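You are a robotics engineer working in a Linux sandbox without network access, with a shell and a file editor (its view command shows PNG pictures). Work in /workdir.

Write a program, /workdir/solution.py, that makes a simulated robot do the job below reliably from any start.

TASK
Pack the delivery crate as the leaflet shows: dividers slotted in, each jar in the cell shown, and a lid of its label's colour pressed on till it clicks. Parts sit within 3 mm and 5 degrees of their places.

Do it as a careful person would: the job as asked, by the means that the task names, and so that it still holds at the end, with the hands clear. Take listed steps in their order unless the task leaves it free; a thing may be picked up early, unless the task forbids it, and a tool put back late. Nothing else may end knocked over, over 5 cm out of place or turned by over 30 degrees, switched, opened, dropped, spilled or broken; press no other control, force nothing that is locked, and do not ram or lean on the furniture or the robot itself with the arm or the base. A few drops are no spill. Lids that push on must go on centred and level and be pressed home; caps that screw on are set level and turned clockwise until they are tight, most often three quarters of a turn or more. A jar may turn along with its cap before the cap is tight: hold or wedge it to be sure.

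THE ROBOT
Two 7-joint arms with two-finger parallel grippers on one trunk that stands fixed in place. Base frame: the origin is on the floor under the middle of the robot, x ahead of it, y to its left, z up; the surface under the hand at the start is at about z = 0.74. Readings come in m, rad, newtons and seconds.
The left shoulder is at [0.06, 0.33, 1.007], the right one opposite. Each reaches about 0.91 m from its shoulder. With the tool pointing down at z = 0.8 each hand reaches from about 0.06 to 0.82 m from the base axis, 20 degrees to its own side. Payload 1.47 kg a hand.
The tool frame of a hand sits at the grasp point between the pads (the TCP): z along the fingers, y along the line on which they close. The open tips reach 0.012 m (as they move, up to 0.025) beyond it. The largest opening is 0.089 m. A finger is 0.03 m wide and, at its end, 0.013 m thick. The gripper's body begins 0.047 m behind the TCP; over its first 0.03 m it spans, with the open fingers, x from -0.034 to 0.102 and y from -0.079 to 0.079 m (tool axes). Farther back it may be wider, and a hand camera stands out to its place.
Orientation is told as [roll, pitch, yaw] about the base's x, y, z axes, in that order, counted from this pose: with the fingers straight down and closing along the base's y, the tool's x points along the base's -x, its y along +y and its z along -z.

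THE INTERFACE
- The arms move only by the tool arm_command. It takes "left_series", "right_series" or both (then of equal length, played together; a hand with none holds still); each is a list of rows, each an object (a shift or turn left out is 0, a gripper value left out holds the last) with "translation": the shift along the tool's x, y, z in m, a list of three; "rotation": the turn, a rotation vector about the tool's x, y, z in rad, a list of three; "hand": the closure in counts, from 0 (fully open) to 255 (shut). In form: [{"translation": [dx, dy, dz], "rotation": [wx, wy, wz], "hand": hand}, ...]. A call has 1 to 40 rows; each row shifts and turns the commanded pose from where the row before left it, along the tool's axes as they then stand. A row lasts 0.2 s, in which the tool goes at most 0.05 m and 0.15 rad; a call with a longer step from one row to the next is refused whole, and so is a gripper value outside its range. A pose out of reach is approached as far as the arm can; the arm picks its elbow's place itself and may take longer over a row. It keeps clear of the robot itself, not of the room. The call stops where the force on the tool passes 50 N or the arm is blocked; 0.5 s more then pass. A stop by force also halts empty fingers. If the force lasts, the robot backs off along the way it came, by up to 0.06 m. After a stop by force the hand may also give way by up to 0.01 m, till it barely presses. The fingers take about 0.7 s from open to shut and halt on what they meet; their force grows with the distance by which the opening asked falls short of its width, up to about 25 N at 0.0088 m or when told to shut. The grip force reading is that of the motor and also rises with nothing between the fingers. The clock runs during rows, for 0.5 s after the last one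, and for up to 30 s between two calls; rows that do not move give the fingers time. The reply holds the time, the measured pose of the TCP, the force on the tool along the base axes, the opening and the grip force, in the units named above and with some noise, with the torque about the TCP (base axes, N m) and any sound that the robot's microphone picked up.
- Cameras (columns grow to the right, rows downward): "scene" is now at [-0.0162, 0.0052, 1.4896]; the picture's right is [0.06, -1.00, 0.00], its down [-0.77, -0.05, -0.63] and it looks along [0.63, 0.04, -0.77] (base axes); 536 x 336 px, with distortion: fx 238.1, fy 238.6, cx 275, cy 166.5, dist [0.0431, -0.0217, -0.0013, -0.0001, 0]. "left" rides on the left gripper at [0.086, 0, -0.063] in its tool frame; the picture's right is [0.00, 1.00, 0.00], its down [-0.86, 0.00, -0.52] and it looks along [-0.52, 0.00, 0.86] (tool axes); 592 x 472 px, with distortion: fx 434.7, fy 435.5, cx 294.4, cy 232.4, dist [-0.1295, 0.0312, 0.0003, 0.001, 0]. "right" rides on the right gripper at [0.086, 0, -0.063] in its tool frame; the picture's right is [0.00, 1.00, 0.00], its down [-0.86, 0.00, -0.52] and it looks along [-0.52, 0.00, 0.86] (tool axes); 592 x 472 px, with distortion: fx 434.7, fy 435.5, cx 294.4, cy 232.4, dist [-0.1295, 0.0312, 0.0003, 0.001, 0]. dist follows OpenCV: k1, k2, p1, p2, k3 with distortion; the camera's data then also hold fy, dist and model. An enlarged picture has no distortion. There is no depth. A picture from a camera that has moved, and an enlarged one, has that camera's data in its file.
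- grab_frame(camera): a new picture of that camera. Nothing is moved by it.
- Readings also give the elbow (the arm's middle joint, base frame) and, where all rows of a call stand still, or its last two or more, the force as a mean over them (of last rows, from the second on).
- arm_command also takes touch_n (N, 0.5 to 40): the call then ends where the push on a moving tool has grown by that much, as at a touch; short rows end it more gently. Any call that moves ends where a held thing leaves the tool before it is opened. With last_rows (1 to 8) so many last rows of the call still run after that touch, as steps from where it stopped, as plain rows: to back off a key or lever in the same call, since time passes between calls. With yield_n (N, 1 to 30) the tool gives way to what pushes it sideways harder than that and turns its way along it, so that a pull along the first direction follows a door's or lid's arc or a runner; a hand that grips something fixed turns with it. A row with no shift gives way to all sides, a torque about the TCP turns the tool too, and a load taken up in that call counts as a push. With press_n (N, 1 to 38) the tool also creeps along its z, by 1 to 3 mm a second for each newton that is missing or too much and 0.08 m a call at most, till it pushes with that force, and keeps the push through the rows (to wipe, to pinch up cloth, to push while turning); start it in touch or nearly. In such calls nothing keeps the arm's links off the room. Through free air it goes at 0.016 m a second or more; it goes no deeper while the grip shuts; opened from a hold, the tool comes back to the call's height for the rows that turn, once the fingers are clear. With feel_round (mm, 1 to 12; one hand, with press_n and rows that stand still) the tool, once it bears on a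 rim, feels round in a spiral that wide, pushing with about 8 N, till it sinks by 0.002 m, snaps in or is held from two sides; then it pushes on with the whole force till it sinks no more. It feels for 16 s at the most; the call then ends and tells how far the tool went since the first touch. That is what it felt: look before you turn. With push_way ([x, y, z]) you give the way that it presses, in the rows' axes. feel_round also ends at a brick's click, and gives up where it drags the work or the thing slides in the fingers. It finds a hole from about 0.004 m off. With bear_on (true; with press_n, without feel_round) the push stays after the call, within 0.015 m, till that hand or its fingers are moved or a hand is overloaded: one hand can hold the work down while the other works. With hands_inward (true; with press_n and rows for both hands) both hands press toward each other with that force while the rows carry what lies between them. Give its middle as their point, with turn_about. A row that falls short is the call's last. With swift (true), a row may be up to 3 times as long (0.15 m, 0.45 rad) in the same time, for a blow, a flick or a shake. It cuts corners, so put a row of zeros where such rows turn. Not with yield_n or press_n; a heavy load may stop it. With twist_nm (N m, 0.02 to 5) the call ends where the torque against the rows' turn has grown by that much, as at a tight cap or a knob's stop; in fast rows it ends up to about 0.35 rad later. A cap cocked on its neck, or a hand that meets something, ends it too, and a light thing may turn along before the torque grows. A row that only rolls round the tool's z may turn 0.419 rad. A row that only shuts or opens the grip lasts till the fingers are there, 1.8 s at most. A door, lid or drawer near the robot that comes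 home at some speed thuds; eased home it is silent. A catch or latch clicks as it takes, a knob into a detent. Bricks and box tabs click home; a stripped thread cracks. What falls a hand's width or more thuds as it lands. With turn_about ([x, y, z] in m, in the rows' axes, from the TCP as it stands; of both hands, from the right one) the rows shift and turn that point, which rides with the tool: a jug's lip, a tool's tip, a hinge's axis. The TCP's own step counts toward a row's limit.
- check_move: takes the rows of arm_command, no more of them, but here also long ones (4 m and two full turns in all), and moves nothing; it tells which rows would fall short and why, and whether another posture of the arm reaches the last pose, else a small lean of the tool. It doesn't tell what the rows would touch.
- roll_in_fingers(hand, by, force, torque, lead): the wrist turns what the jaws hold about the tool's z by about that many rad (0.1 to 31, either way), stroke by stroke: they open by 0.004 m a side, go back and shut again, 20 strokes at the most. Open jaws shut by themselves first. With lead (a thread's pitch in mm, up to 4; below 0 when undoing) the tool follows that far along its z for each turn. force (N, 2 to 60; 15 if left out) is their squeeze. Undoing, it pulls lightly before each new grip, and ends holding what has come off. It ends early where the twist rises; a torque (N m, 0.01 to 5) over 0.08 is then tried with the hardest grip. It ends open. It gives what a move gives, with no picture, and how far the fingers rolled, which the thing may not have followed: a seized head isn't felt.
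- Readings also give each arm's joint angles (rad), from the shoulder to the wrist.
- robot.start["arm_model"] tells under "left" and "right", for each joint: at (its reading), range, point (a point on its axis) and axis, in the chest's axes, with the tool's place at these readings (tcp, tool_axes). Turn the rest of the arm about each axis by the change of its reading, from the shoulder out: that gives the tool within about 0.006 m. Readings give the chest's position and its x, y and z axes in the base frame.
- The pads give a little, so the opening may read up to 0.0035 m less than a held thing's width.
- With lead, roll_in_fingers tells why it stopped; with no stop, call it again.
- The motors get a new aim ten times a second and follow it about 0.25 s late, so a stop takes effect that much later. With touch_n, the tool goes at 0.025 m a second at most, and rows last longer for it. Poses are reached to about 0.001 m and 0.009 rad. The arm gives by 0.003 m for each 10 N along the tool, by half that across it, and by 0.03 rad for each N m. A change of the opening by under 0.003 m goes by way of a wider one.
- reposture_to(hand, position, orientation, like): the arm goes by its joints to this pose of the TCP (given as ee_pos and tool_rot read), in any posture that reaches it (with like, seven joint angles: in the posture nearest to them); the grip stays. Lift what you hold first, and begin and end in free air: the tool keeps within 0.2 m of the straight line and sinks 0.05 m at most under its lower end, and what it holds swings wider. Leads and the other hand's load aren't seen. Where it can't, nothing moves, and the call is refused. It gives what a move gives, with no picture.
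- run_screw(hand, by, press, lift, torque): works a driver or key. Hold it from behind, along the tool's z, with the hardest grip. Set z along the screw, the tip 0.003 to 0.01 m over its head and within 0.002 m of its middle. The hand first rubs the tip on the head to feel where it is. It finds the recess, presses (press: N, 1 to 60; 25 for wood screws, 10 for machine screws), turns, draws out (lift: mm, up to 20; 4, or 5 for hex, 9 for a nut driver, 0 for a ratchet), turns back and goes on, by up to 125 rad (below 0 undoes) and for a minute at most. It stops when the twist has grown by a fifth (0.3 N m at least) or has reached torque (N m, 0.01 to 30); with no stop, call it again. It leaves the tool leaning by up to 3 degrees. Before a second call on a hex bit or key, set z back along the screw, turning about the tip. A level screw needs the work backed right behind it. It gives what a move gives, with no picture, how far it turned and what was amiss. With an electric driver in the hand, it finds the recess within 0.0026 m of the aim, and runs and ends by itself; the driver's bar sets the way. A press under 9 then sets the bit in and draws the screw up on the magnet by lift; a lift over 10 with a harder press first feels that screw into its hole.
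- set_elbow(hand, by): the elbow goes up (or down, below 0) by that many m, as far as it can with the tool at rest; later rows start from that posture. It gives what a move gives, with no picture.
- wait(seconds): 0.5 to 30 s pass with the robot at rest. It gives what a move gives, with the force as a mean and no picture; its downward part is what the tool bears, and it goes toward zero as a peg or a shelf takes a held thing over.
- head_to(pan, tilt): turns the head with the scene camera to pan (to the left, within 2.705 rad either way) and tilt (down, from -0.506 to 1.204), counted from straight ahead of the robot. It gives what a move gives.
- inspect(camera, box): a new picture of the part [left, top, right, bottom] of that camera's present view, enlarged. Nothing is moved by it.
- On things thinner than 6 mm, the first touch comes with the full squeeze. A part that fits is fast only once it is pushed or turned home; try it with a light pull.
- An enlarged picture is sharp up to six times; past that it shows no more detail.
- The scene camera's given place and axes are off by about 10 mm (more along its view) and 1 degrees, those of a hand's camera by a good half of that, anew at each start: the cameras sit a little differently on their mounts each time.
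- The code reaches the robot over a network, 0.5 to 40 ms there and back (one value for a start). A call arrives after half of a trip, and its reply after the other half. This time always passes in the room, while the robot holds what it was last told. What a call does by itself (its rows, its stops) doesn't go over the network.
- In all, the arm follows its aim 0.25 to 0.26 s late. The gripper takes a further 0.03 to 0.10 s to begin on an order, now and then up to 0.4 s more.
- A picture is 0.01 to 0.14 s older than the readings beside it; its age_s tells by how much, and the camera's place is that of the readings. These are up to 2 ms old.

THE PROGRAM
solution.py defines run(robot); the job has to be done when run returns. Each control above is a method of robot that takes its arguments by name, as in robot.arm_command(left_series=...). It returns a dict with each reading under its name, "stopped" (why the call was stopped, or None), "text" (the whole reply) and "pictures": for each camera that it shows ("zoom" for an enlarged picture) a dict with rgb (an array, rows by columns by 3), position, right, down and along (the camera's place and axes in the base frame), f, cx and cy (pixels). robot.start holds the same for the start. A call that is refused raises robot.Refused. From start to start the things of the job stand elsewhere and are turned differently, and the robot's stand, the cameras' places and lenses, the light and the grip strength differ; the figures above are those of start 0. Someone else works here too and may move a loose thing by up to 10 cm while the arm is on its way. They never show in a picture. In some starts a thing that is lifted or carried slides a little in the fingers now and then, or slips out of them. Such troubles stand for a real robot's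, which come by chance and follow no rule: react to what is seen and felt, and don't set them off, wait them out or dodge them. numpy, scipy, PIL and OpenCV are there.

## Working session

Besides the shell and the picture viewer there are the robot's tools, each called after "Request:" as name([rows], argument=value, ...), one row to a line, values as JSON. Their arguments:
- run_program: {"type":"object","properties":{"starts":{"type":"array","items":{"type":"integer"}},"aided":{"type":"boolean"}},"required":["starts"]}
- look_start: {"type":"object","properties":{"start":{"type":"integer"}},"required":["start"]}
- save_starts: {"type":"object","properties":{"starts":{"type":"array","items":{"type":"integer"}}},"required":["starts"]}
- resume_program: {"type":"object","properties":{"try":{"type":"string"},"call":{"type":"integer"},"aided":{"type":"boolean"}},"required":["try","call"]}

Start 0 reads:
clock: 0.0
left_ee_pos: [0.4675, 0.2585, 1.0069]
left_tool_rot: [0.0, -0.002, 0.0]
left_contact_force: [0.2, 0.3, 0.4]
left_torque: [0.0, 0.03, -0.03]
left_width: 0.0891
left_grip_force: 0.1
left_joint angles: [1.494, -0.562, -1.091, 2.122, -0.51, 1.335, -2.538]
left_elbow: [0.0943, 0.47, 1.268]
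right_ee_pos: [0.4168, -0.2012, 1.0917]
right_tool_rot: [0.0, 0.0, 0.0]
right_contact_force: [0.6, 0.0, -0.7]
right_torque: [0.03, 0.01, -0.02]
right_width: 0.089
right_grip_force: 0.0
right_joint angles: [1.407, -0.534, -0.791, 2.0, -0.37, 1.536, -2.438]
right_elbow: [0.0776, -0.4496, 1.2762]
chest position: [-0.0, -0.0, 1.007]
chest axes: [[1.0, -0.0002, 0.0], [0.0002, 1.0, 0.0], [0.0, 0.0, 1.0]]
head pan, tilt: [0.061, 0.883]
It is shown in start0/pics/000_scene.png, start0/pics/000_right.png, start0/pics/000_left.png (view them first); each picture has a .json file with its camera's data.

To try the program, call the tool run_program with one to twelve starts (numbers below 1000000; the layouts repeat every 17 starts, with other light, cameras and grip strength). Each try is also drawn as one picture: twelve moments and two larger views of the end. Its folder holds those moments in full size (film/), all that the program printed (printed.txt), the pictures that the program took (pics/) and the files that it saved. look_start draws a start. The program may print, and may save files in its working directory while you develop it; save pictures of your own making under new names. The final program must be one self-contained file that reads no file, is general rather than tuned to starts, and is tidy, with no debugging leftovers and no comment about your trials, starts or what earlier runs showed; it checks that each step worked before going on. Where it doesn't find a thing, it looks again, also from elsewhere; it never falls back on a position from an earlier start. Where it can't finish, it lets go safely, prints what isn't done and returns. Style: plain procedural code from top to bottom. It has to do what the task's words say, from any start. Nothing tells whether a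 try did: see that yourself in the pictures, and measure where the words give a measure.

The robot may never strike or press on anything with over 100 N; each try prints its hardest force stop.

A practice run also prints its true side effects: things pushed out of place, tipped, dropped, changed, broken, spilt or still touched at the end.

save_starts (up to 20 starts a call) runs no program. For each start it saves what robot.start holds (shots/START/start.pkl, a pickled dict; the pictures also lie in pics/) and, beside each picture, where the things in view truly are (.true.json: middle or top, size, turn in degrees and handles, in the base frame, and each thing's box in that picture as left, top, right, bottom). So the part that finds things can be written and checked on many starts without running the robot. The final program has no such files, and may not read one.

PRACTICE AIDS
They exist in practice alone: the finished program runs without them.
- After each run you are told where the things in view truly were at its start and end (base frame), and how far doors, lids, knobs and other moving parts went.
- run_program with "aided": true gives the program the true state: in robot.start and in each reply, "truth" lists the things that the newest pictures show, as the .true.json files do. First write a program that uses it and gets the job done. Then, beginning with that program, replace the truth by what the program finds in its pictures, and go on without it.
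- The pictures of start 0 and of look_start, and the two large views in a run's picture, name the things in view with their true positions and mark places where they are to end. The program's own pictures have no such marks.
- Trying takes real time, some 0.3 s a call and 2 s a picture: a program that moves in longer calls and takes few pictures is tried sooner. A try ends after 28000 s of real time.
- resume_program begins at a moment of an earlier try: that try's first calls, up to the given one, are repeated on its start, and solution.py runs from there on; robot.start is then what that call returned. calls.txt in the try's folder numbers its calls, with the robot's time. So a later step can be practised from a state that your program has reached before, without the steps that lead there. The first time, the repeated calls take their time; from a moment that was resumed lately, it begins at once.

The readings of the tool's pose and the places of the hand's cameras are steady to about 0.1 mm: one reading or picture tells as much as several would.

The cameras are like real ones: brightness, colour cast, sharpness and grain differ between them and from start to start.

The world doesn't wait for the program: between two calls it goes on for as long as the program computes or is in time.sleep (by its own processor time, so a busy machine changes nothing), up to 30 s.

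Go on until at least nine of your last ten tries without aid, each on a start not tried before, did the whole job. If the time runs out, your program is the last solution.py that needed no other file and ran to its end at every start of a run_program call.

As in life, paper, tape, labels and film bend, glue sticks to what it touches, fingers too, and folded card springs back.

```bash
cd /workdir; ls -laR . | head -50; cat start0/pics/*.json; nproc; free -g; python3 -c "import cv2, scipy, numpy; print(cv2.__version__, scipy.__version__, numpy.__version__)"; pip list 2>/dev/null
```

```text
.:
total 16
drwxr-xr-x  4 agent agent 4096 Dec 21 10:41 .
drwxr-xr-x 22 root  root  4096 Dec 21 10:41 ..
drwxr-xr-x  2 agent agent 4096 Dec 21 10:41 pics
drwxr-xr-x  3 agent agent 4096 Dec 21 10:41 start0

./pics:
total 8
drwxr-xr-x 2 agent agent 4096 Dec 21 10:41 .
drwxr-xr-x 4 agent agent 4096 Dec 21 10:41 ..

./start0:
total 12
drwxr-xr-x 3 agent agent 4096 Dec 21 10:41 .
drwxr-xr-x 4 agent agent 4096 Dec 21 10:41 ..
drwxr-xr-x 2 agent agent 4096 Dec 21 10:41 pics

./start0/pics:
total 944
drwxr-xr-x 2 agent agent   4096 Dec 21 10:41 .
drwxr-xr-x 3 agent agent   4096 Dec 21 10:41 ..
-rw-r--r-- 1 agent agent    273 Jan  1  1970 000_left.json
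-rw-r--r-- 1 agent agent 353405 Jan  1  1970 000_left.png
-rw-r--r-- 1 agent agent    275 Jan  1  1970 000_right.json
-rw-r--r-- 1 agent agent 338661 Jan  1  1970 000_right.png
-rw-r--r-- 1 agent agent    278 Jan  1  1970 000_scene.json
-rw-r--r-- 1 agent agent 247288 Jan  1  1970 000_scene.png
{"position": [0.3816, 0.2585, 1.0686], "right": [0.0016, 1.0, 0.0005], "down": [0.8554, -0.0017, 0.5179], "along": [0.5179, -0.0005, -0.8554], "f": 434.7, "cx": 294.4, "cy": 232.4, "fy": 435.5, "dist": [-0.1295, 0.0312, 0.0003, 0.001, 0], "model": "radial", "age_s": 0.028}{"position": [0.3311, -0.2016, 1.1546], "right": [0.0022, 1.0, -0.0002], "down": [0.8556, -0.0018, 0.5176], "along": [0.5176, -0.0013, -0.8556], "f": 434.7, "cx": 294.4, "cy": 232.4, "fy": 435.5, "dist": [-0.1295, 0.0312, 0.0003, 0.001, 0], "model": "radial", "age_s": 0.048}{"position": [-0.0162, 0.0052, 1.4896], "right": [0.0603, -0.9982, 0.0], "down": [-0.7714, -0.0466, -0.6346], "along": [0.6335, 0.0383, -0.7728], "f": 238.1, "cx": 275.0, "cy": 166.5, "fy": 238.6, "dist": [0.0431, -0.0217, -0.0013, -0.0001, 0], "model": "radial", "age_s": 0.02}2
               total        used        free      shared  buff/cache   available
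Mem:               3           0           3           0           0           3
Swap:              0           0           0
4.12.0 1.16.1 2.3.5
```

View /workdir/start0/pics/000_scene.png

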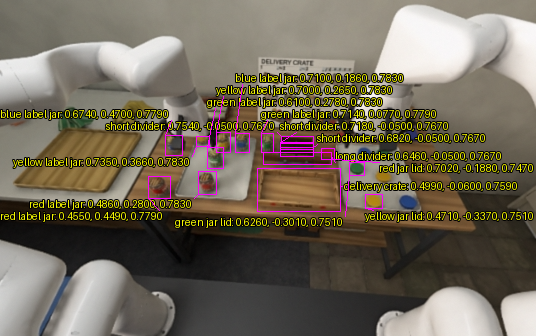

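View /workdir/start0/pics/000_right.png

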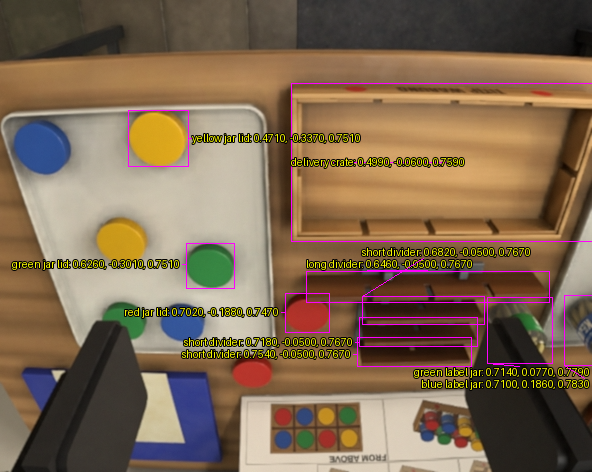

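View /workdir/start0/pics/000_left.png

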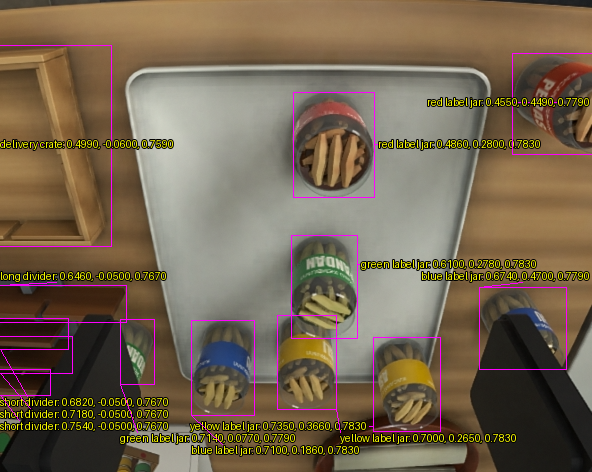

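Request:
save_starts(starts=[0,1,2,3,4,5,6,7,8,9,10,11,12,13,14,15,16])

```text
shots/0: start.pkl, pics/000_scene.true.json, pics/000_right.true.json, pics/000_left.true.json
shots/1: start.pkl, pics/000_scene.true.json, pics/000_right.true.json, pics/000_left.true.json
shots/2: start.pkl, pics/000_scene.true.json, pics/000_right.true.json, pics/000_left.true.json
shots/3: start.pkl, pics/000_scene.true.json, pics/000_right.true.json, pics/000_left.true.json
shots/4: start.pkl, pics/000_scene.true.json, pics/000_right.true.json, pics/000_left.true.json
shots/5: start.pkl, pics/000_scene.true.json, pics/000_right.true.json, pics/000_left.true.json
shots/6: start.pkl, pics/000_scene.true.json, pics/000_right.true.json, pics/000_left.true.json
shots/7: start.pkl, pics/000_scene.true.json, pics/000_right.true.json, pics/000_left.true.json
shots/8: start.pkl, pics/000_scene.true.json, pics/000_right.true.json, pics/000_left.true.json
shots/9: start.pkl, pics/000_scene.true.json, pics/000_right.true.json, pics/000_left.true.json
shots/10: start.pkl, pics/000_scene.true.json, pics/000_right.true.json, pics/000_left.true.json
shots/11: start.pkl, pics/000_scene.true.json, pics/000_right.true.json, pics/000_left.true.json
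shots/12: start.pkl, pics/000_scene.true.json, pics/000_right.true.json, pics/000_left.true.json
shots/13: start.pkl, pics/000_scene.true.json, pics/000_right.true.json, pics/000_left.true.json
shots/14: start.pkl, pics/000_scene.true.json, pics/000_right.true.json, pics/000_left.true.json
shots/15: start.pkl, pics/000_scene.true.json, pics/000_right.true.json, pics/000_left.true.json
shots/16: start.pkl, pics/000_scene.true.json, pics/000_right.true.json, pics/000_left.true.json
```

```bash
cd /workdir; ls -R shots | head -40; cat shots/0/pics/*.true.json; python3 -c "
import pickle
d=pickle.load(open('shots/0/start.pkl','rb'))
for k,v in d.items():
    if k=='pictures':
        for c,p in v.items(): print(c,{a:(b.shape if a=='rgb' else b) for a,b in p.items()})
    else: print(k,v)
"
```

```text
shots:
0
1
10
11
12
13
14
15
16
2
3
4
5
6
7
8
9

shots/0:
pics
start.pkl

shots/0/pics:
000_left.json
000_left.png
000_left.true.json
000_right.json
000_right.png
000_right.true.json
000_scene.json
000_scene.png
000_scene.true.json

shots/1:
pics
start.pkl

shots/1/pics:
000_left.json
{"time_s": 0.0, "things": [{"name": "delivery crate", "centre": [0.499, -0.06, 0.759], "size": [0.292, 0.152, 0.038], "yaw": -90.0, "tilt": 0, "foot_top_z": [0.74, 0.778], "box": [-14, 45, 111, 246]}, {"name": "long divider", "centre": [0.646, -0.05, 0.767], "size": [0.28, 0.006, 0.042], "yaw": -90.0, "tilt": 0, "foot_top_z": [0.746, 0.788], "box": [-14, 285, 126, 322]}, {"name": "short divider", "centre": [0.682, -0.05, 0.767], "size": [0.14, 0.006, 0.042], "yaw": -90.0, "tilt": 0, "foot_top_z": [0.746, 0.788], "box": [-13, 318, 68, 349]}, {"name": "short divider", "centre": [0.718, -0.05, 0.767], "size": [0.14, 0.006, 0.042], "yaw": -90.0, "tilt": 0, "foot_top_z": [0.746, 0.788], "box": [-12,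 336, 72, 373]}, {"name": "short divider", "centre": [0.754, -0.05, 0.767], "size": [0.14, 0.006, 0.042], "yaw": -90.0, "tilt": 0, "foot_top_z": [0.746, 0.788], "box": [-11, 369, 50, 395]}, {"name": "yellow label jar", "centre": [0.735, 0.366, 0.783], "size": [0.052, 0.052, 0.078], "yaw": 79.0, "tilt": 0, "foot_top_z": [0.744, 0.822], "box": [373, 337, 440, 431]}, {"name": "red label jar", "centre": [0.486, 0.28, 0.783], "size": [0.052, 0.052, 0.078], "yaw": 96.0, "tilt": 0, "foot_top_z": [0.744, 0.822], "box": [293, 92, 374, 197]}, {"name": "green label jar", "centre": [0.714, 0.077, 0.779], "size": [0.052, 0.052, 0.078], "yaw": -83.0, "tilt": 0, "foot_top_z": [0.74, 0.818], "box": [120, 319, 154, 384]}, {"name": "blue label jar", "centre": [0.674, 0.47, 0.779], "size": [0.052, 0.052, 0.078], "yaw": -47.0, "tilt": 0, "foot_top_z": [0.74, 0.818], "box": [479, 287, 566, 369]}, {"name": "green label jar", "centre": [0.61, 0.278, 0.783], "size": [0.052, 0.052, 0.078], "yaw": 160.0, "tilt": 0, "foot_top_z": [0.744, 0.822], "box": [291, 235, 357, 338]}, {"name": "yellow label jar", "centre": [0.7, 0.265, 0.783], "size": [0.052, 0.052, 0.078], "yaw": -65.0, "tilt": 0, "foot_top_z": [0.744, 0.822], "box": [277, 315, 336, 409]}, {"name": "blue label jar", "centre": [0.71, 0.186, 0.783], "size": [0.052, 0.052, 0.078], "yaw": -95.0, "tilt": 0, "foot_top_z": [0.744, 0.822], "box": [191, 320, 254, 415]}, {"name": "red label jar", "centre": [0.455, 0.449, 0.779], "size": [0.052, 0.052, 0.078], "yaw": 95.0, "tilt": 0, "foot_top_z": [0.74, 0.818], "box": [512, 53, 603, 154]}, {"name": "yellow jar lid", "centre": [0.471, -0.337, 0.751], "size": [0.055, 0.055, 0.014], "yaw": -179.0, "tilt": 0, "foot_top_z": [0.744, 0.758]}, {"name": "red jar lid", "centre": [0.702, -0.188, 0.747], "size":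 [0.055, 0.055, 0.014], "yaw": 75.0, "tilt": 0, "foot_top_z": [0.74, 0.754]}, {"name": "green jar lid", "centre": [0.626, -0.301, 0.751], "size": [0.055, 0.055, 0.014], "yaw": -6.0, "tilt": 0, "foot_top_z": [0.744, 0.758]}]}{"time_s": 0.0, "things": [{"name": "delivery crate", "centre": [0.499, -0.06, 0.759], "size": [0.292, 0.152, 0.038], "yaw": -90.0, "tilt": 0, "foot_top_z": [0.74, 0.778], "box": [291, 83, 605, 241]}, {"name": "long divider", "centre": [0.646, -0.05, 0.767], "size": [0.28, 0.006, 0.042], "yaw": -90.0, "tilt": 0, "foot_top_z": [0.746, 0.788], "box": [306, 271, 549, 302]}, {"name": "short divider", "centre": [0.682, -0.05, 0.767], "size": [0.14, 0.006, 0.042], "yaw": -90.0, "tilt": 0, "foot_top_z": [0.746, 0.788], "box": [362, 296, 484, 324]}, {"name": "short divider", "centre": [0.718, -0.05, 0.767], "size": [0.14, 0.006, 0.042], "yaw": -90.0, "tilt": 0, "foot_top_z": [0.746, 0.788], "box": [359, 317, 477, 346]}, {"name": "short divider", "centre": [0.754, -0.05, 0.767], "size": [0.14, 0.006, 0.042], "yaw": -90.0, "tilt": 0, "foot_top_z": [0.746, 0.788], "box": [357, 337, 471, 366]}, {"name": "yellow label jar", "centre": [0.735, 0.366, 0.783], "size": [0.052, 0.052, 0.078], "yaw": 79.0, "tilt": 0, "foot_top_z": [0.744, 0.822]}, {"name": "red label jar", "centre": [0.486, 0.28, 0.783], "size": [0.052, 0.052, 0.078], "yaw": 96.0, "tilt": 0, "foot_top_z": [0.744, 0.822]}, {"name": "green label jar", "centre": [0.714, 0.077, 0.779], "size": [0.052, 0.052, 0.078], "yaw": -83.0, "tilt": 0, "foot_top_z": [0.74, 0.818], "box": [487, 297, 552, 363]}, {"name": "blue label jar", "centre": [0.674, 0.47, 0.779], "size": [0.052, 0.052, 0.078], "yaw": -47.0, "tilt": 0, "foot_top_z": [0.74, 0.818]}, {"name": "green label jar", "centre": [0.61, 0.278, 0.783], "size":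 [0.052, 0.052, 0.078], "yaw": 160.0, "tilt": 0, "foot_top_z": [0.744, 0.822]}, {"name": "yellow label jar", "centre": [0.7, 0.265, 0.783], "size": [0.052, 0.052, 0.078], "yaw": -65.0, "tilt": 0, "foot_top_z": [0.744, 0.822]}, {"name": "blue label jar", "centre": [0.71, 0.186, 0.783], "size": [0.052, 0.052, 0.078], "yaw": -95.0, "tilt": 0, "foot_top_z": [0.744, 0.822], "box": [564, 295, 604, 365]}, {"name": "red label jar", "centre": [0.455, 0.449, 0.779], "size": [0.052, 0.052, 0.078], "yaw": 95.0, "tilt": 0, "foot_top_z": [0.74, 0.818]}, {"name": "yellow jar lid", "centre": [0.471, -0.337, 0.751], "size": [0.055, 0.055, 0.014], "yaw": -179.0, "tilt": 0, "foot_top_z": [0.744, 0.758], "box": [128, 110, 188, 166]}, {"name": "red jar lid", "centre": [0.702, -0.188, 0.747], "size": [0.055, 0.055, 0.014], "yaw": 75.0, "tilt": 0, "foot_top_z": [0.74, 0.754], "box": [285, 293, 329, 332]}, {"name": "green jar lid", "centre": [0.626, -0.301, 0.751], "size": [0.055, 0.055, 0.014], "yaw": -6.0, "tilt": 0, "foot_top_z": [0.744, 0.758], "box": [186, 243, 234, 288]}]}{"time_s": 0.0, "things": [{"name": "delivery crate", "centre": [0.499, -0.06, 0.759], "size": [0.292, 0.152, 0.038], "yaw": -90.0, "tilt": 0, "foot_top_z": [0.74, 0.778], "box": [257, 168, 340, 211]}, {"name": "long divider", "centre": [0.646, -0.05, 0.767], "size": [0.28, 0.006, 0.042], "yaw": -90.0, "tilt": 0, "foot_top_z": [0.746, 0.788], "box": [263, 152, 331, 164]}, {"name": "short divider", "centre": [0.682, -0.05, 0.767], "size": [0.14, 0.006, 0.042], "yaw": -90.0, "tilt": 0, "foot_top_z": [0.746, 0.788], "box": [280, 147, 313, 156]}, {"name": "short divider", "centre": [0.718, -0.05, 0.767], "size": [0.14, 0.006, 0.042], "yaw": -90.0, "tilt": 0, "foot_top_z": [0.746, 0.788], "box": [280, 142, 313, 149]}, {"name":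 "short divider", "centre": [0.754, -0.05, 0.767], "size": [0.14, 0.006, 0.042], "yaw": -90.0, "tilt": 0, "foot_top_z": [0.746, 0.788], "box": [281, 136, 313, 143]}, {"name": "yellow label jar", "centre": [0.735, 0.366, 0.783], "size": [0.052, 0.052, 0.078], "yaw": 79.0, "tilt": 0, "foot_top_z": [0.744, 0.822], "box": [196, 136, 209, 146]}, {"name": "red label jar", "centre": [0.486, 0.28, 0.783], "size": [0.052, 0.052, 0.078], "yaw": 96.0, "tilt": 0, "foot_top_z": [0.744, 0.822], "box": [198, 171, 216, 194]}, {"name": "green label jar", "centre": [0.714, 0.077, 0.779], "size": [0.052, 0.052, 0.078], "yaw": -83.0, "tilt": 0, "foot_top_z": [0.74, 0.818], "box": [261, 133, 273, 152]}, {"name": "blue label jar", "centre": [0.674, 0.47, 0.779], "size": [0.052, 0.052, 0.078], "yaw": -47.0, "tilt": 0, "foot_top_z": [0.74, 0.818], "box": [165, 135, 182, 155]}, {"name": "green label jar", "centre": [0.61, 0.278, 0.783], "size": [0.052, 0.052, 0.078], "yaw": 160.0, "tilt": 0, "foot_top_z": [0.744, 0.822], "box": [207, 147, 223, 168]}, {"name": "yellow label jar", "centre": [0.7, 0.265, 0.783], "size": [0.052, 0.052, 0.078], "yaw": -65.0, "tilt": 0, "foot_top_z": [0.744, 0.822], "box": [216, 132, 230, 152]}, {"name": "blue label jar", "centre": [0.71, 0.186, 0.783], "size": [0.052, 0.052, 0.078], "yaw": -95.0, "tilt": 0, "foot_top_z": [0.744, 0.822], "box": [235, 133, 249, 152]}, {"name": "red label jar", "centre": [0.455, 0.449, 0.779], "size": [0.052, 0.052, 0.078], "yaw": 95.0, "tilt": 0, "foot_top_z": [0.74, 0.818], "box": [148, 176, 170, 198]}, {"name": "yellow jar lid", "centre": [0.471, -0.337, 0.751], "size": [0.055, 0.055, 0.014], "yaw": -179.0, "tilt": 0, "foot_top_z": [0.744, 0.758], "box": [365, 194, 382, 208]}, {"name": "red jar lid", "centre": [0.702, -0.188, 0.747],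 "size": [0.055, 0.055, 0.014], "yaw": 75.0, "tilt": 0, "foot_top_z": [0.74, 0.754], "box": [321, 148, 334, 159]}, {"name": "green jar lid", "centre": [0.626, -0.301, 0.751], "size": [0.055, 0.055, 0.014], "yaw": -6.0, "tilt": 0, "foot_top_z": [0.744, 0.758], "box": [349, 162, 364, 175]}]}stopped None
text clock: 0.0
left_ee_pos: [0.4675, 0.2585, 1.0069]
left_tool_rot: [0.0, -0.002, 0.0]
left_contact_force: [0.2, 0.3, 0.4]
left_torque: [0.0, 0.03, -0.03]
left_width: 0.0891
left_grip_force: 0.1
left_joint angles: [1.494, -0.562, -1.091, 2.122, -0.51, 1.335, -2.538]
left_elbow: [0.0943, 0.47, 1.268]
right_ee_pos: [0.4168, -0.2012, 1.0917]
right_tool_rot: [0.0, 0.0, 0.0]
right_contact_force: [0.6, 0.0, -0.7]
right_torque: [0.03, 0.01, -0.02]
right_width: 0.089
right_grip_force: 0.0
right_joint angles: [1.407, -0.534, -0.791, 2.0, -0.37, 1.536, -2.438]
right_elbow: [0.0776, -0.4496, 1.2762]
chest position: [-0.0, -0.0, 1.007]
chest axes: [[1.0, -0.0002, 0.0], [0.0002, 1.0, 0.0], [0.0, 0.0, 1.0]]
head pan, tilt: [0.061, 0.883]
clock 0.0
left_ee_pos [0.4675, 0.2585, 1.0069]
left_tool_rot [0.0, -0.002, 0.0]
left_contact_force [0.2, 0.3, 0.4]
left_torque [0.0, 0.03, -0.03]
left_width 0.0891
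left_grip_force 0.1
left_joint angles [1.494, -0.562, -1.091, 2.122, -0.51, 1.335, -2.538]
left_elbow [0.0943, 0.47, 1.268]
right_ee_pos [0.4168, -0.2012, 1.0917]
right_tool_rot [0.0, 0.0, 0.0]
right_contact_force [0.6, 0.0, -0.7]
right_torque [0.03, 0.01, -0.02]
right_width 0.089
right_grip_force 0.0
right_joint angles [1.407, -0.534, -0.791, 2.0, -0.37, 1.536, -2.438]
right_elbow [0.0776, -0.4496, 1.2762]
chest position [-0.0, -0.0, 1.007]
chest axes [[1.0, -0.0002, 0.0], [0.0002, 1.0, 0.0], [0.0, 0.0, 1.0]]
head pan, tilt [0.061, 0.883]
scene {'position': array([-0.0162,  0.0052,  1.4896]), 'right': array([ 0.0603, -0.9982,  0.    ]), 'down': array([-0.7714, -0.0466, -0.6346]), 'along': array([ 0.6335,  0.0383, -0.7728]), 'f': 238.1, 'cx': 275.0, 'cy': 166.5, 'fy': 238.6, 'dist': array([ 0.0431, -0.0217, -0.0013, -0.0001,  0.    ]), 'model': 'radial', 'age_s': 0.02, 'rgb': (336, 536, 3)}
right {'position': array([ 0.3311, -0.2016,  1.1546]), 'right': array([ 2.2e-03,  1.0e+00, -2.0e-04]), 'down': array([ 0.8556, -0.0018,  0.5176]), 'along': array([ 0.5176, -0.0013, -0.8556]), 'f': 434.7, 'cx': 294.4, 'cy': 232.4, 'fy': 435.5, 'dist': array([-0.1295,  0.0312,  0.0003,  0.001 ,  0.    ]), 'model': 'radial', 'age_s': 0.048, 'rgb': (472, 592, 3)}
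left {'position': array([0.3816, 0.2585, 1.0686]), 'right': array([1.6e-03, 1.0e+00, 5.0e-04]), 'down': array([ 0.8554, -0.0017,  0.5179]), 'along': array([ 5.179e-01, -5.000e-04, -8.554e-01]), 'f': 434.7, 'cx': 294.4, 'cy': 232.4, 'fy': 435.5, 'dist': array([-0.1295,  0.0312,  0.0003,  0.001 ,  0.    ]), 'model': 'radial', 'age_s': 0.028, 'rgb': (472, 592, 3)}
arm_model {'left': {'at': [1.4947, -0.56252, -1.09118, 2.12162, -0.50894, 1.335, -2.53684], 'range': [[-3.05433, 3.05433], [-2.02458, 2.05949], [-3.05433, 3.05433], [-0.05236, 3.15905], [-3.05433, 3.05433], [-1.65806, 3.10669], [-3.05433, 3.05433]], 'point': [[0.06, 0.33, 0.0], [0.06, 0.33, 0.0], [0.0481, 0.4858, 0.2478], [0.0961, 0.4689, 0.2608], [0.4046, 0.3017, 0.2468], [0.4046, 0.3017, 0.2468], [0.4673, 0.2586, 0.1499]], 'axis': [[0.0, 0.0, -1.0], [0.9971, 0.076, 0.0], [0.0405, -0.5318, -0.8459], [0.4031, 0.7833, -0.4732], [-0.8003, 0.5525, 0.2329], [0.5683, 0.8228, 0.0008], [-0.001, -0.0003, 1.0]], 'slides': [False, False, False, False, False, False, False], 'tcp': [0.4674, 0.2586, 0.0001], 'tool_axes': [[-1.0, -0.0003, -0.001], [-0.0003, 1.0, 0.0003], [0.001, 0.0003, -1.0]]}, 'right': {'at': [1.40691, -0.5332, -0.79133, 2.00085, -0.37071, 1.53624, -2.4377], 'range': [[-3.05433, 3.05433], [-2.02458, 2.05949], [-3.05433, 3.05433], [-0.05236, 3.15905], [-3.05433, 3.05433], [-1.65806, 3.10669], [-3.05433, 3.05433]], 'point': [[0.06, -0.33, 0.0], [0.06, -0.33, 0.0], [0.0357, -0.477, 0.2523], [0.0777, -0.4517, 0.2711], [0.3588, -0.2501, 0.3316], [0.3588, -0.2501, 0.3316], [0.4168, -0.2009, 0.2346]], 'axis': [[0.0, 0.0, 1.0], [-0.9866, 0.1632, 0.0], [-0.0829, -0.5015, 0.8611], [-0.5936, 0.719, 0.3616], [0.7622, 0.6465, -0.0342], [-0.6469, 0.7626, -0.0005], [0.0006, -0.0002, -1.0]], 'slides': [False, False, False, False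, False, False, False], 'tcp': [0.4169, -0.2009, 0.0848], 'tool_axes': [[-1.0, 0.0004, -0.0006], [0.0004, 1.0, -0.0002], [0.0006, -0.0002, -1.0]]}}
```

```bash
cd /workdir; mkdir -p tmp; cat > mont.py <<'E'
import cv2,sys,numpy as np
def mont(files,cols,out,scale=1.0,labels=None):
    ims=[cv2.imread(f) if isinstance(f,str) else f for f in files]
    ims=[cv2.resize(i,None,fx=scale,fy=scale,interpolation=cv2.INTER_CUBIC if scale>1 else cv2.INTER_AREA) for i in ims]
    h=max(i.shape[0] for i in ims); w=max(i.shape[1] for i in ims)
    rows=(len(ims)+cols-1)//cols
    M=np.zeros((rows*h,cols*w,3),np.uint8)
    for k,i in enumerate(ims):
        i=i.copy()
        if labels: cv2.putText(i,str(labels[k]),(4,16),0,0.55,(0,255,255),2)
        M[k//cols*h:k//cols*h+i.shape[0],k%cols*w:k%cols*w+i.shape[1]]=i
    cv2.imwrite(out,M)
if __name__=='__main__':
    mont(sys.argv[4:],int(sys.argv[2]),sys.argv[1],float(sys.argv[3]),[f.split('/')[-1][:-4] for f in sys.argv[4:]])
E
python3 -c "
from mont import *
mont([f'shots/{i}/pics/000_scene.png' for i in range(9)],3,'tmp/a.png',1.15,list(range(9)))
mont([f'shots/{i}/pics/000_scene.png' for i in range(9,17)],3,'tmp/b.png',1.15,list(range(9,17)))
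"
python3 -c "
import json,pickle
for i in range(17):
    t=json.load(open(f'shots/{i}/pics/000_scene.true.json'))['things']
    d=pickle.load(open(f'shots/{i}/start.pkl','rb'))
    print(i,d['left_ee_pos'],d['right_ee_pos'],d['chest position'],d['head pan, tilt'],d['pictures']['scene']['rgb'].shape,d['pictures']['scene']['f'],d['pictures']['left']['rgb'].shape,d['pictures']['left']['f'])
    print('   ',' | '.join(f\"{x['name'].replace(' label jar','J').replace(' jar lid','L').replace(' divider','').replace('delivery ','')} {x['centre'][0]:.2f},{x['centre'][1]:.2f}\"+(f\" {x['foot_top_z']} {x['yaw']} {x['size']}\" if 'crate' in x['name'] or 'long' in x['name'] else '') for x in t))
"
```

```text
0 [0.4675, 0.2585, 1.0069] [0.4168, -0.2012, 1.0917] [-0.0, -0.0, 1.007] [0.061, 0.883] (336, 536, 3) 238.1 (472, 592, 3) 434.7
    crate 0.50,-0.06 [0.74, 0.778] -90.0 [0.292, 0.152, 0.038] | long 0.65,-0.05 [0.746, 0.788] -90.0 [0.28, 0.006, 0.042] | short 0.68,-0.05 | short 0.72,-0.05 | short 0.75,-0.05 | yellowJ 0.73,0.37 | redJ 0.49,0.28 | greenJ 0.71,0.08 | blueJ 0.67,0.47 | greenJ 0.61,0.28 | yellowJ 0.70,0.27 | blueJ 0.71,0.19 | redJ 0.46,0.45 | yellowL 0.47,-0.34 | redL 0.70,-0.19 | greenL 0.63,-0.30
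1 [0.4385, 0.1476, 1.0097] [0.4117, -0.2116, 1.0618] [-0.0001, 0.0001, 1.0071] [-0.01, 0.857] (336, 536, 3) 229.4 (472, 592, 3) 434.7
    crate 0.52,-0.05 [0.74, 0.778] -90.0 [0.292, 0.152, 0.038] | long 0.64,-0.04 [0.746, 0.788] -93.0 [0.28, 0.006, 0.042] | short 0.67,-0.05 | short 0.71,-0.05 | short 0.75,-0.05 | yellowJ 0.74,0.17 | redJ 0.48,0.34 | greenJ 0.81,0.01 | blueJ 0.47,0.18 | greenJ 0.68,0.28 | yellowJ 0.70,0.37 | blueJ 0.51,0.48 | redJ 0.69,0.47 | yellowL 0.49,-0.43 | redL 0.75,-0.19 | greenL 0.73,-0.40
2 [0.417, 0.2006, 1.0625] [0.4061, -0.2219, 1.0441] [-0.0002, 0.0, 1.007] [0.012, 0.878] (336, 536, 3) 242.8 (472, 592, 3) 434.7
    crate 0.51,-0.01 [0.74, 0.778] -91.0 [0.292, 0.152, 0.038] | long 0.64,0.01 [0.746, 0.788] -83.0 [0.28, 0.006, 0.042] | short 0.68,0.02 | short 0.71,0.02 | short 0.75,0.03 | yellowJ 0.60,0.40 | redJ 0.69,0.40 | greenJ 0.92,0.24 | blueJ 0.50,0.22 | greenJ 0.45,0.48 | yellowJ 0.70,0.32 | blueJ 0.60,0.23 | redJ 0.52,0.31 | yellowL 0.50,-0.32 | redL 0.60,-0.23 | greenL 0.72,-0.51
3 [0.4235, 0.1861, 1.0518] [0.382, -0.0868, 1.0797] [-0.0001, 0.0001, 1.0069] [0.049, 0.869] (336, 536, 3) 225.8 (472, 592, 3) 434.7
    crate 0.51,0.04 [0.74, 0.778] -88.0 [0.292, 0.152, 0.038] | long 0.65,0.05 [0.746, 0.788] -90.0 [0.28, 0.006, 0.042] | short 0.68,0.05 | short 0.72,0.05 | short 0.75,0.05 | yellowJ 0.60,0.36 | redJ 0.46,0.56 | greenJ 0.76,0.20 | blueJ 0.51,0.27 | greenJ 0.64,0.45 | yellowJ 0.72,0.28 | blueJ 0.60,0.28 | redJ 0.57,0.47 | yellowL 0.63,-0.49 | redL 0.76,-0.08 | greenL 0.69,-0.37
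4 [0.4365, 0.1537, 1.0355] [0.5312, -0.3974, 0.9881] [0.0001, -0.0, 1.007] [-0.105, 0.862] (336, 536, 3) 250.7 (472, 592, 3) 434.7
    crate 0.52,-0.05 [0.74, 0.778] -90.0 [0.292, 0.152, 0.038] | long 0.64,-0.04 [0.746, 0.788] -89.0 [0.28, 0.006, 0.042] | short 0.67,-0.04 | short 0.71,-0.04 | short 0.74,-0.04 | yellowJ 0.71,0.48 | redJ 0.49,0.37 | greenJ 0.72,0.26 | blueJ 0.53,0.16 | greenJ 0.59,0.31 | yellowJ 0.81,0.09 | blueJ 0.61,0.16 | redJ 0.50,0.27 | yellowL 0.50,-0.35 | redL 0.76,-0.18 | greenL 0.67,-0.27
5 [0.3519, 0.1719, 1.0938] [0.4371, -0.1527, 1.0588] [-0.0, 0.0, 1.007] [0.105, 0.916] (336, 536, 3) 216.2 (472, 592, 3) 434.7
    crate 0.47,0.04 [0.74, 0.778] -88.0 [0.292, 0.152, 0.038] | long 0.59,0.05 [0.746, 0.788] -87.0 [0.28, 0.006, 0.042] | short 0.62,0.05 | short 0.66,0.06 | short 0.69,0.06 | yellowJ 0.82,0.33 | redJ 0.52,0.36 | greenJ 0.77,0.14 | blueJ 0.64,0.35 | greenJ 0.46,0.46 | yellowJ 0.59,0.45 | blueJ 0.55,0.26 | redJ 0.69,0.56 | yellowL 0.43,-0.19 | redL 0.76,-0.12 | greenL 0.49,-0.45
6 [0.3989, 0.2345, 1.0368] [0.425, -0.1836, 1.0608] [0.0, -0.0, 1.007] [0.087, 0.855] (336, 536, 3) 219.8 (472, 592, 3) 434.7
    crate 0.52,0.05 [0.74, 0.778] -90.0 [0.292, 0.152, 0.038] | long 0.64,0.06 [0.746, 0.788] -84.0 [0.28, 0.006, 0.042] | short 0.68,0.06 | short 0.71,0.07 | short 0.75,0.07 | yellowJ 0.62,0.61 | redJ 0.65,0.28 | greenJ 0.74,0.32 | blueJ 0.74,0.45 | greenJ 0.61,0.54 | yellowJ 0.51,0.34 | blueJ 0.59,0.44 | redJ 0.79,0.19 | yellowL 0.62,-0.26 | redL 0.63,-0.16 | greenL 0.50,-0.24
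7 [0.3904, 0.2484, 1.0685] [0.381, -0.0901, 1.083] [0.0002, 0.0001, 1.0071] [0.038, 0.866] (336, 536, 3) 236.2 (472, 592, 3) 434.7
    crate 0.53,0.04 [0.74, 0.778] -96.0 [0.292, 0.152, 0.038] | long 0.65,0.05 [0.746, 0.788] -90.0 [0.28, 0.006, 0.042] | short 0.68,0.05 | short 0.72,0.05 | short 0.75,0.05 | yellowJ 0.82,0.32 | redJ 0.46,0.46 | greenJ 0.73,0.18 | blueJ 0.70,0.47 | greenJ 0.56,0.49 | yellowJ 0.61,0.39 | blueJ 0.46,0.30 | redJ 0.48,0.38 | yellowL 0.52,-0.26 | redL 0.67,-0.16 | greenL 0.76,-0.10
8 [0.3772, 0.1048, 1.0887] [0.4762, -0.3045, 1.0127] [0.0, 0.0, 1.007] [-0.017, 0.878] (336, 536, 3) 255.9 (472, 592, 3) 434.7
    crate 0.47,0.00 [0.74, 0.778] -90.0 [0.292, 0.152, 0.038] | long 0.59,0.01 [0.746, 0.788] -87.0 [0.28, 0.006, 0.042] | short 0.63,0.01 | short 0.67,0.01 | short 0.70,0.01 | yellowJ 0.76,0.16 | redJ 0.60,0.54 | greenJ 0.53,0.31 | blueJ 0.66,0.15 | greenJ 0.45,0.23 | yellowJ 0.68,0.31 | blueJ 0.55,0.23 | redJ 0.42,0.34 | yellowL 0.61,-0.51 | redL 0.63,-0.22 | greenL 0.56,-0.22
9 [0.4317, 0.1667, 1.035] [0.4352, -0.2381, 1.0927] [0.0001, -0.0001, 1.0071] [-0.01, 0.874] (336, 536, 3) 245.0 (472, 592, 3) 434.7
    crate 0.52,-0.06 [0.74, 0.778] -90.0 [0.292, 0.152, 0.038] | long 0.65,-0.05 [0.746, 0.788] -90.0 [0.28, 0.006, 0.042] | short 0.68,-0.05 | short 0.72,-0.05 | short 0.75,-0.05 | yellowJ 0.69,0.36 | redJ 0.50,0.35 | greenJ 0.51,0.45 | blueJ 0.66,0.28 | greenJ 0.81,0.21 | yellowJ 0.74,0.08 | blueJ 0.61,0.16 | redJ 0.58,0.34 | yellowL 0.58,-0.46 | redL 0.81,-0.27 | greenL 0.73,-0.20
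10 [0.5778, 0.2667, 0.9968] [0.5707, -0.2529, 0.9994] [-0.0001, -0.0001, 1.0071] [0.007, 0.916] (336, 536, 3) 274.3 (472, 592, 3) 434.7
    crate 0.46,-0.10 [0.74, 0.778] -97.0 [0.292, 0.152, 0.038] | long 0.60,-0.10 [0.746, 0.788] -90.0 [0.28, 0.006, 0.042] | short 0.63,-0.10 | short 0.67,-0.10 | short 0.70,-0.10 | yellowJ 0.44,0.22 | redJ 0.47,0.30 | greenJ 0.53,0.21 | blueJ 0.63,0.16 | greenJ 0.56,0.43 | yellowJ 0.67,0.28 | blueJ 0.54,0.11 | redJ 0.42,0.41 | yellowL 0.48,-0.47 | redL 0.67,-0.34 | greenL 0.57,-0.32
11 [0.4058, 0.2225, 1.0933] [0.5942, -0.2269, 0.9871] [0.0001, 0.0, 1.007] [0.178, 0.927] (336, 536, 3) 213.3 (472, 592, 3) 434.7
    crate 0.48,0.04 [0.74, 0.778] -91.0 [0.292, 0.152, 0.038] | long 0.60,0.05 [0.746, 0.788] -90.0 [0.28, 0.006, 0.042] | short 0.63,0.05 | short 0.67,0.05 | short 0.70,0.05 | yellowJ 0.63,0.56 | redJ 0.44,0.43 | greenJ 0.54,0.44 | blueJ 0.43,0.28 | greenJ 0.66,0.35 | yellowJ 0.45,0.58 | blueJ 0.55,0.35 | redJ 0.64,0.44 | yellowL 0.44,-0.26 | redL 0.63,-0.48 | greenL 0.64,-0.18
12 [0.4331, 0.1631, 1.041] [0.3993, -0.2342, 1.0893] [0.0001, 0.0001, 1.007] [-0.002, 0.881] (336, 536, 3) 241.9 (472, 592, 3) 434.7
    crate 0.51,-0.05 [0.74, 0.778] -91.0 [0.292, 0.152, 0.038] | long 0.64,-0.04 [0.746, 0.788] -88.0 [0.28, 0.006, 0.042] | short 0.68,-0.04 | short 0.72,-0.04 | short 0.75,-0.04 | yellowJ 0.73,0.45 | redJ 0.50,0.33 | greenJ 0.66,0.17 | blueJ 0.49,0.47 | greenJ 0.74,0.35 | yellowJ 0.48,0.18 | blueJ 0.82,0.14 | redJ 0.60,0.27 | yellowL 0.57,-0.37 | redL 0.80,-0.19 | greenL 0.47,-0.46
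13 [0.4535, 0.0929, 1.0106] [0.4384, -0.2762, 1.0323] [0.0, -0.0, 1.007] [-0.108, 0.93] (336, 536, 3) 212.8 (472, 592, 3) 434.7
    crate 0.45,-0.06 [0.74, 0.778] -88.0 [0.292, 0.152, 0.038] | long 0.60,-0.04 [0.746, 0.788] -99.0 [0.28, 0.006, 0.042] | short 0.64,-0.05 | short 0.67,-0.06 | short 0.71,-0.06 | yellowJ 0.67,0.36 | redJ 0.45,0.35 | greenJ 0.63,0.16 | blueJ 0.49,0.18 | greenJ 0.56,0.29 | yellowJ 0.68,0.25 | blueJ 0.63,0.47 | redJ 0.48,0.26 | yellowL 0.54,-0.37 | redL 0.77,-0.20 | greenL 0.64,-0.26
14 [0.5772, 0.32, 0.9898] [0.4344, -0.1604, 1.0713] [-0.0001, 0.0, 1.007] [0.065, 0.873] (336, 536, 3) 225.8 (472, 592, 3) 434.7
    crate 0.50,0.02 [0.74, 0.778] 89.0 [0.292, 0.152, 0.038] | long 0.64,0.01 [0.746, 0.788] -85.0 [0.28, 0.006, 0.042] | short 0.67,0.01 | short 0.71,0.01 | short 0.74,0.02 | yellowJ 0.59,0.35 | redJ 0.50,0.40 | greenJ 0.68,0.21 | blueJ 0.74,0.33 | greenJ 0.60,0.48 | yellowJ 0.76,0.14 | blueJ 0.59,0.22 | redJ 0.48,0.28 | yellowL 0.50,-0.32 | redL 0.70,-0.23 | greenL 0.65,-0.45
15 [0.4296, 0.1718, 1.0154] [0.4156, -0.2036, 1.0937] [0.0001, -0.0001, 1.007] [0.031, 0.878] (336, 536, 3) 252.8 (472, 592, 3) 434.7
    crate 0.49,-0.06 [0.74, 0.778] -89.0 [0.292, 0.152, 0.038] | long 0.65,-0.05 [0.746, 0.788] -90.0 [0.28, 0.006, 0.042] | short 0.68,-0.05 | short 0.72,-0.05 | short 0.75,-0.05 | yellowJ 0.60,0.27 | redJ 0.48,0.35 | greenJ 0.67,0.35 | blueJ 0.71,0.08 | greenJ 0.57,0.36 | yellowJ 0.58,0.48 | blueJ 0.60,0.18 | redJ 0.51,0.24 | yellowL 0.47,-0.44 | redL 0.77,-0.19 | greenL 0.59,-0.29
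16 [0.4334, 0.1628, 1.0722] [0.4156, -0.2035, 1.0619] [-0.0002, 0.0, 1.0069] [-0.047, 0.922] (336, 536, 3) 262.4 (472, 592, 3) 434.7
    crate 0.45,-0.00 [0.74, 0.778] -87.0 [0.292, 0.152, 0.038] | long 0.60,0.00 [0.746, 0.788] -90.0 [0.28, 0.006, 0.042] | short 0.63,0.00 | short 0.67,0.00 | short 0.70,0.00 | yellowJ 0.64,0.35 | redJ 0.41,0.33 | greenJ 0.65,0.27 | blueJ 0.45,0.26 | greenJ 0.49,0.36 | yellowJ 0.67,0.15 | blueJ 0.56,0.28 | redJ 0.61,0.42 | yellowL 0.55,-0.31 | redL 0.76,-0.22 | greenL 0.55,-0.23
```

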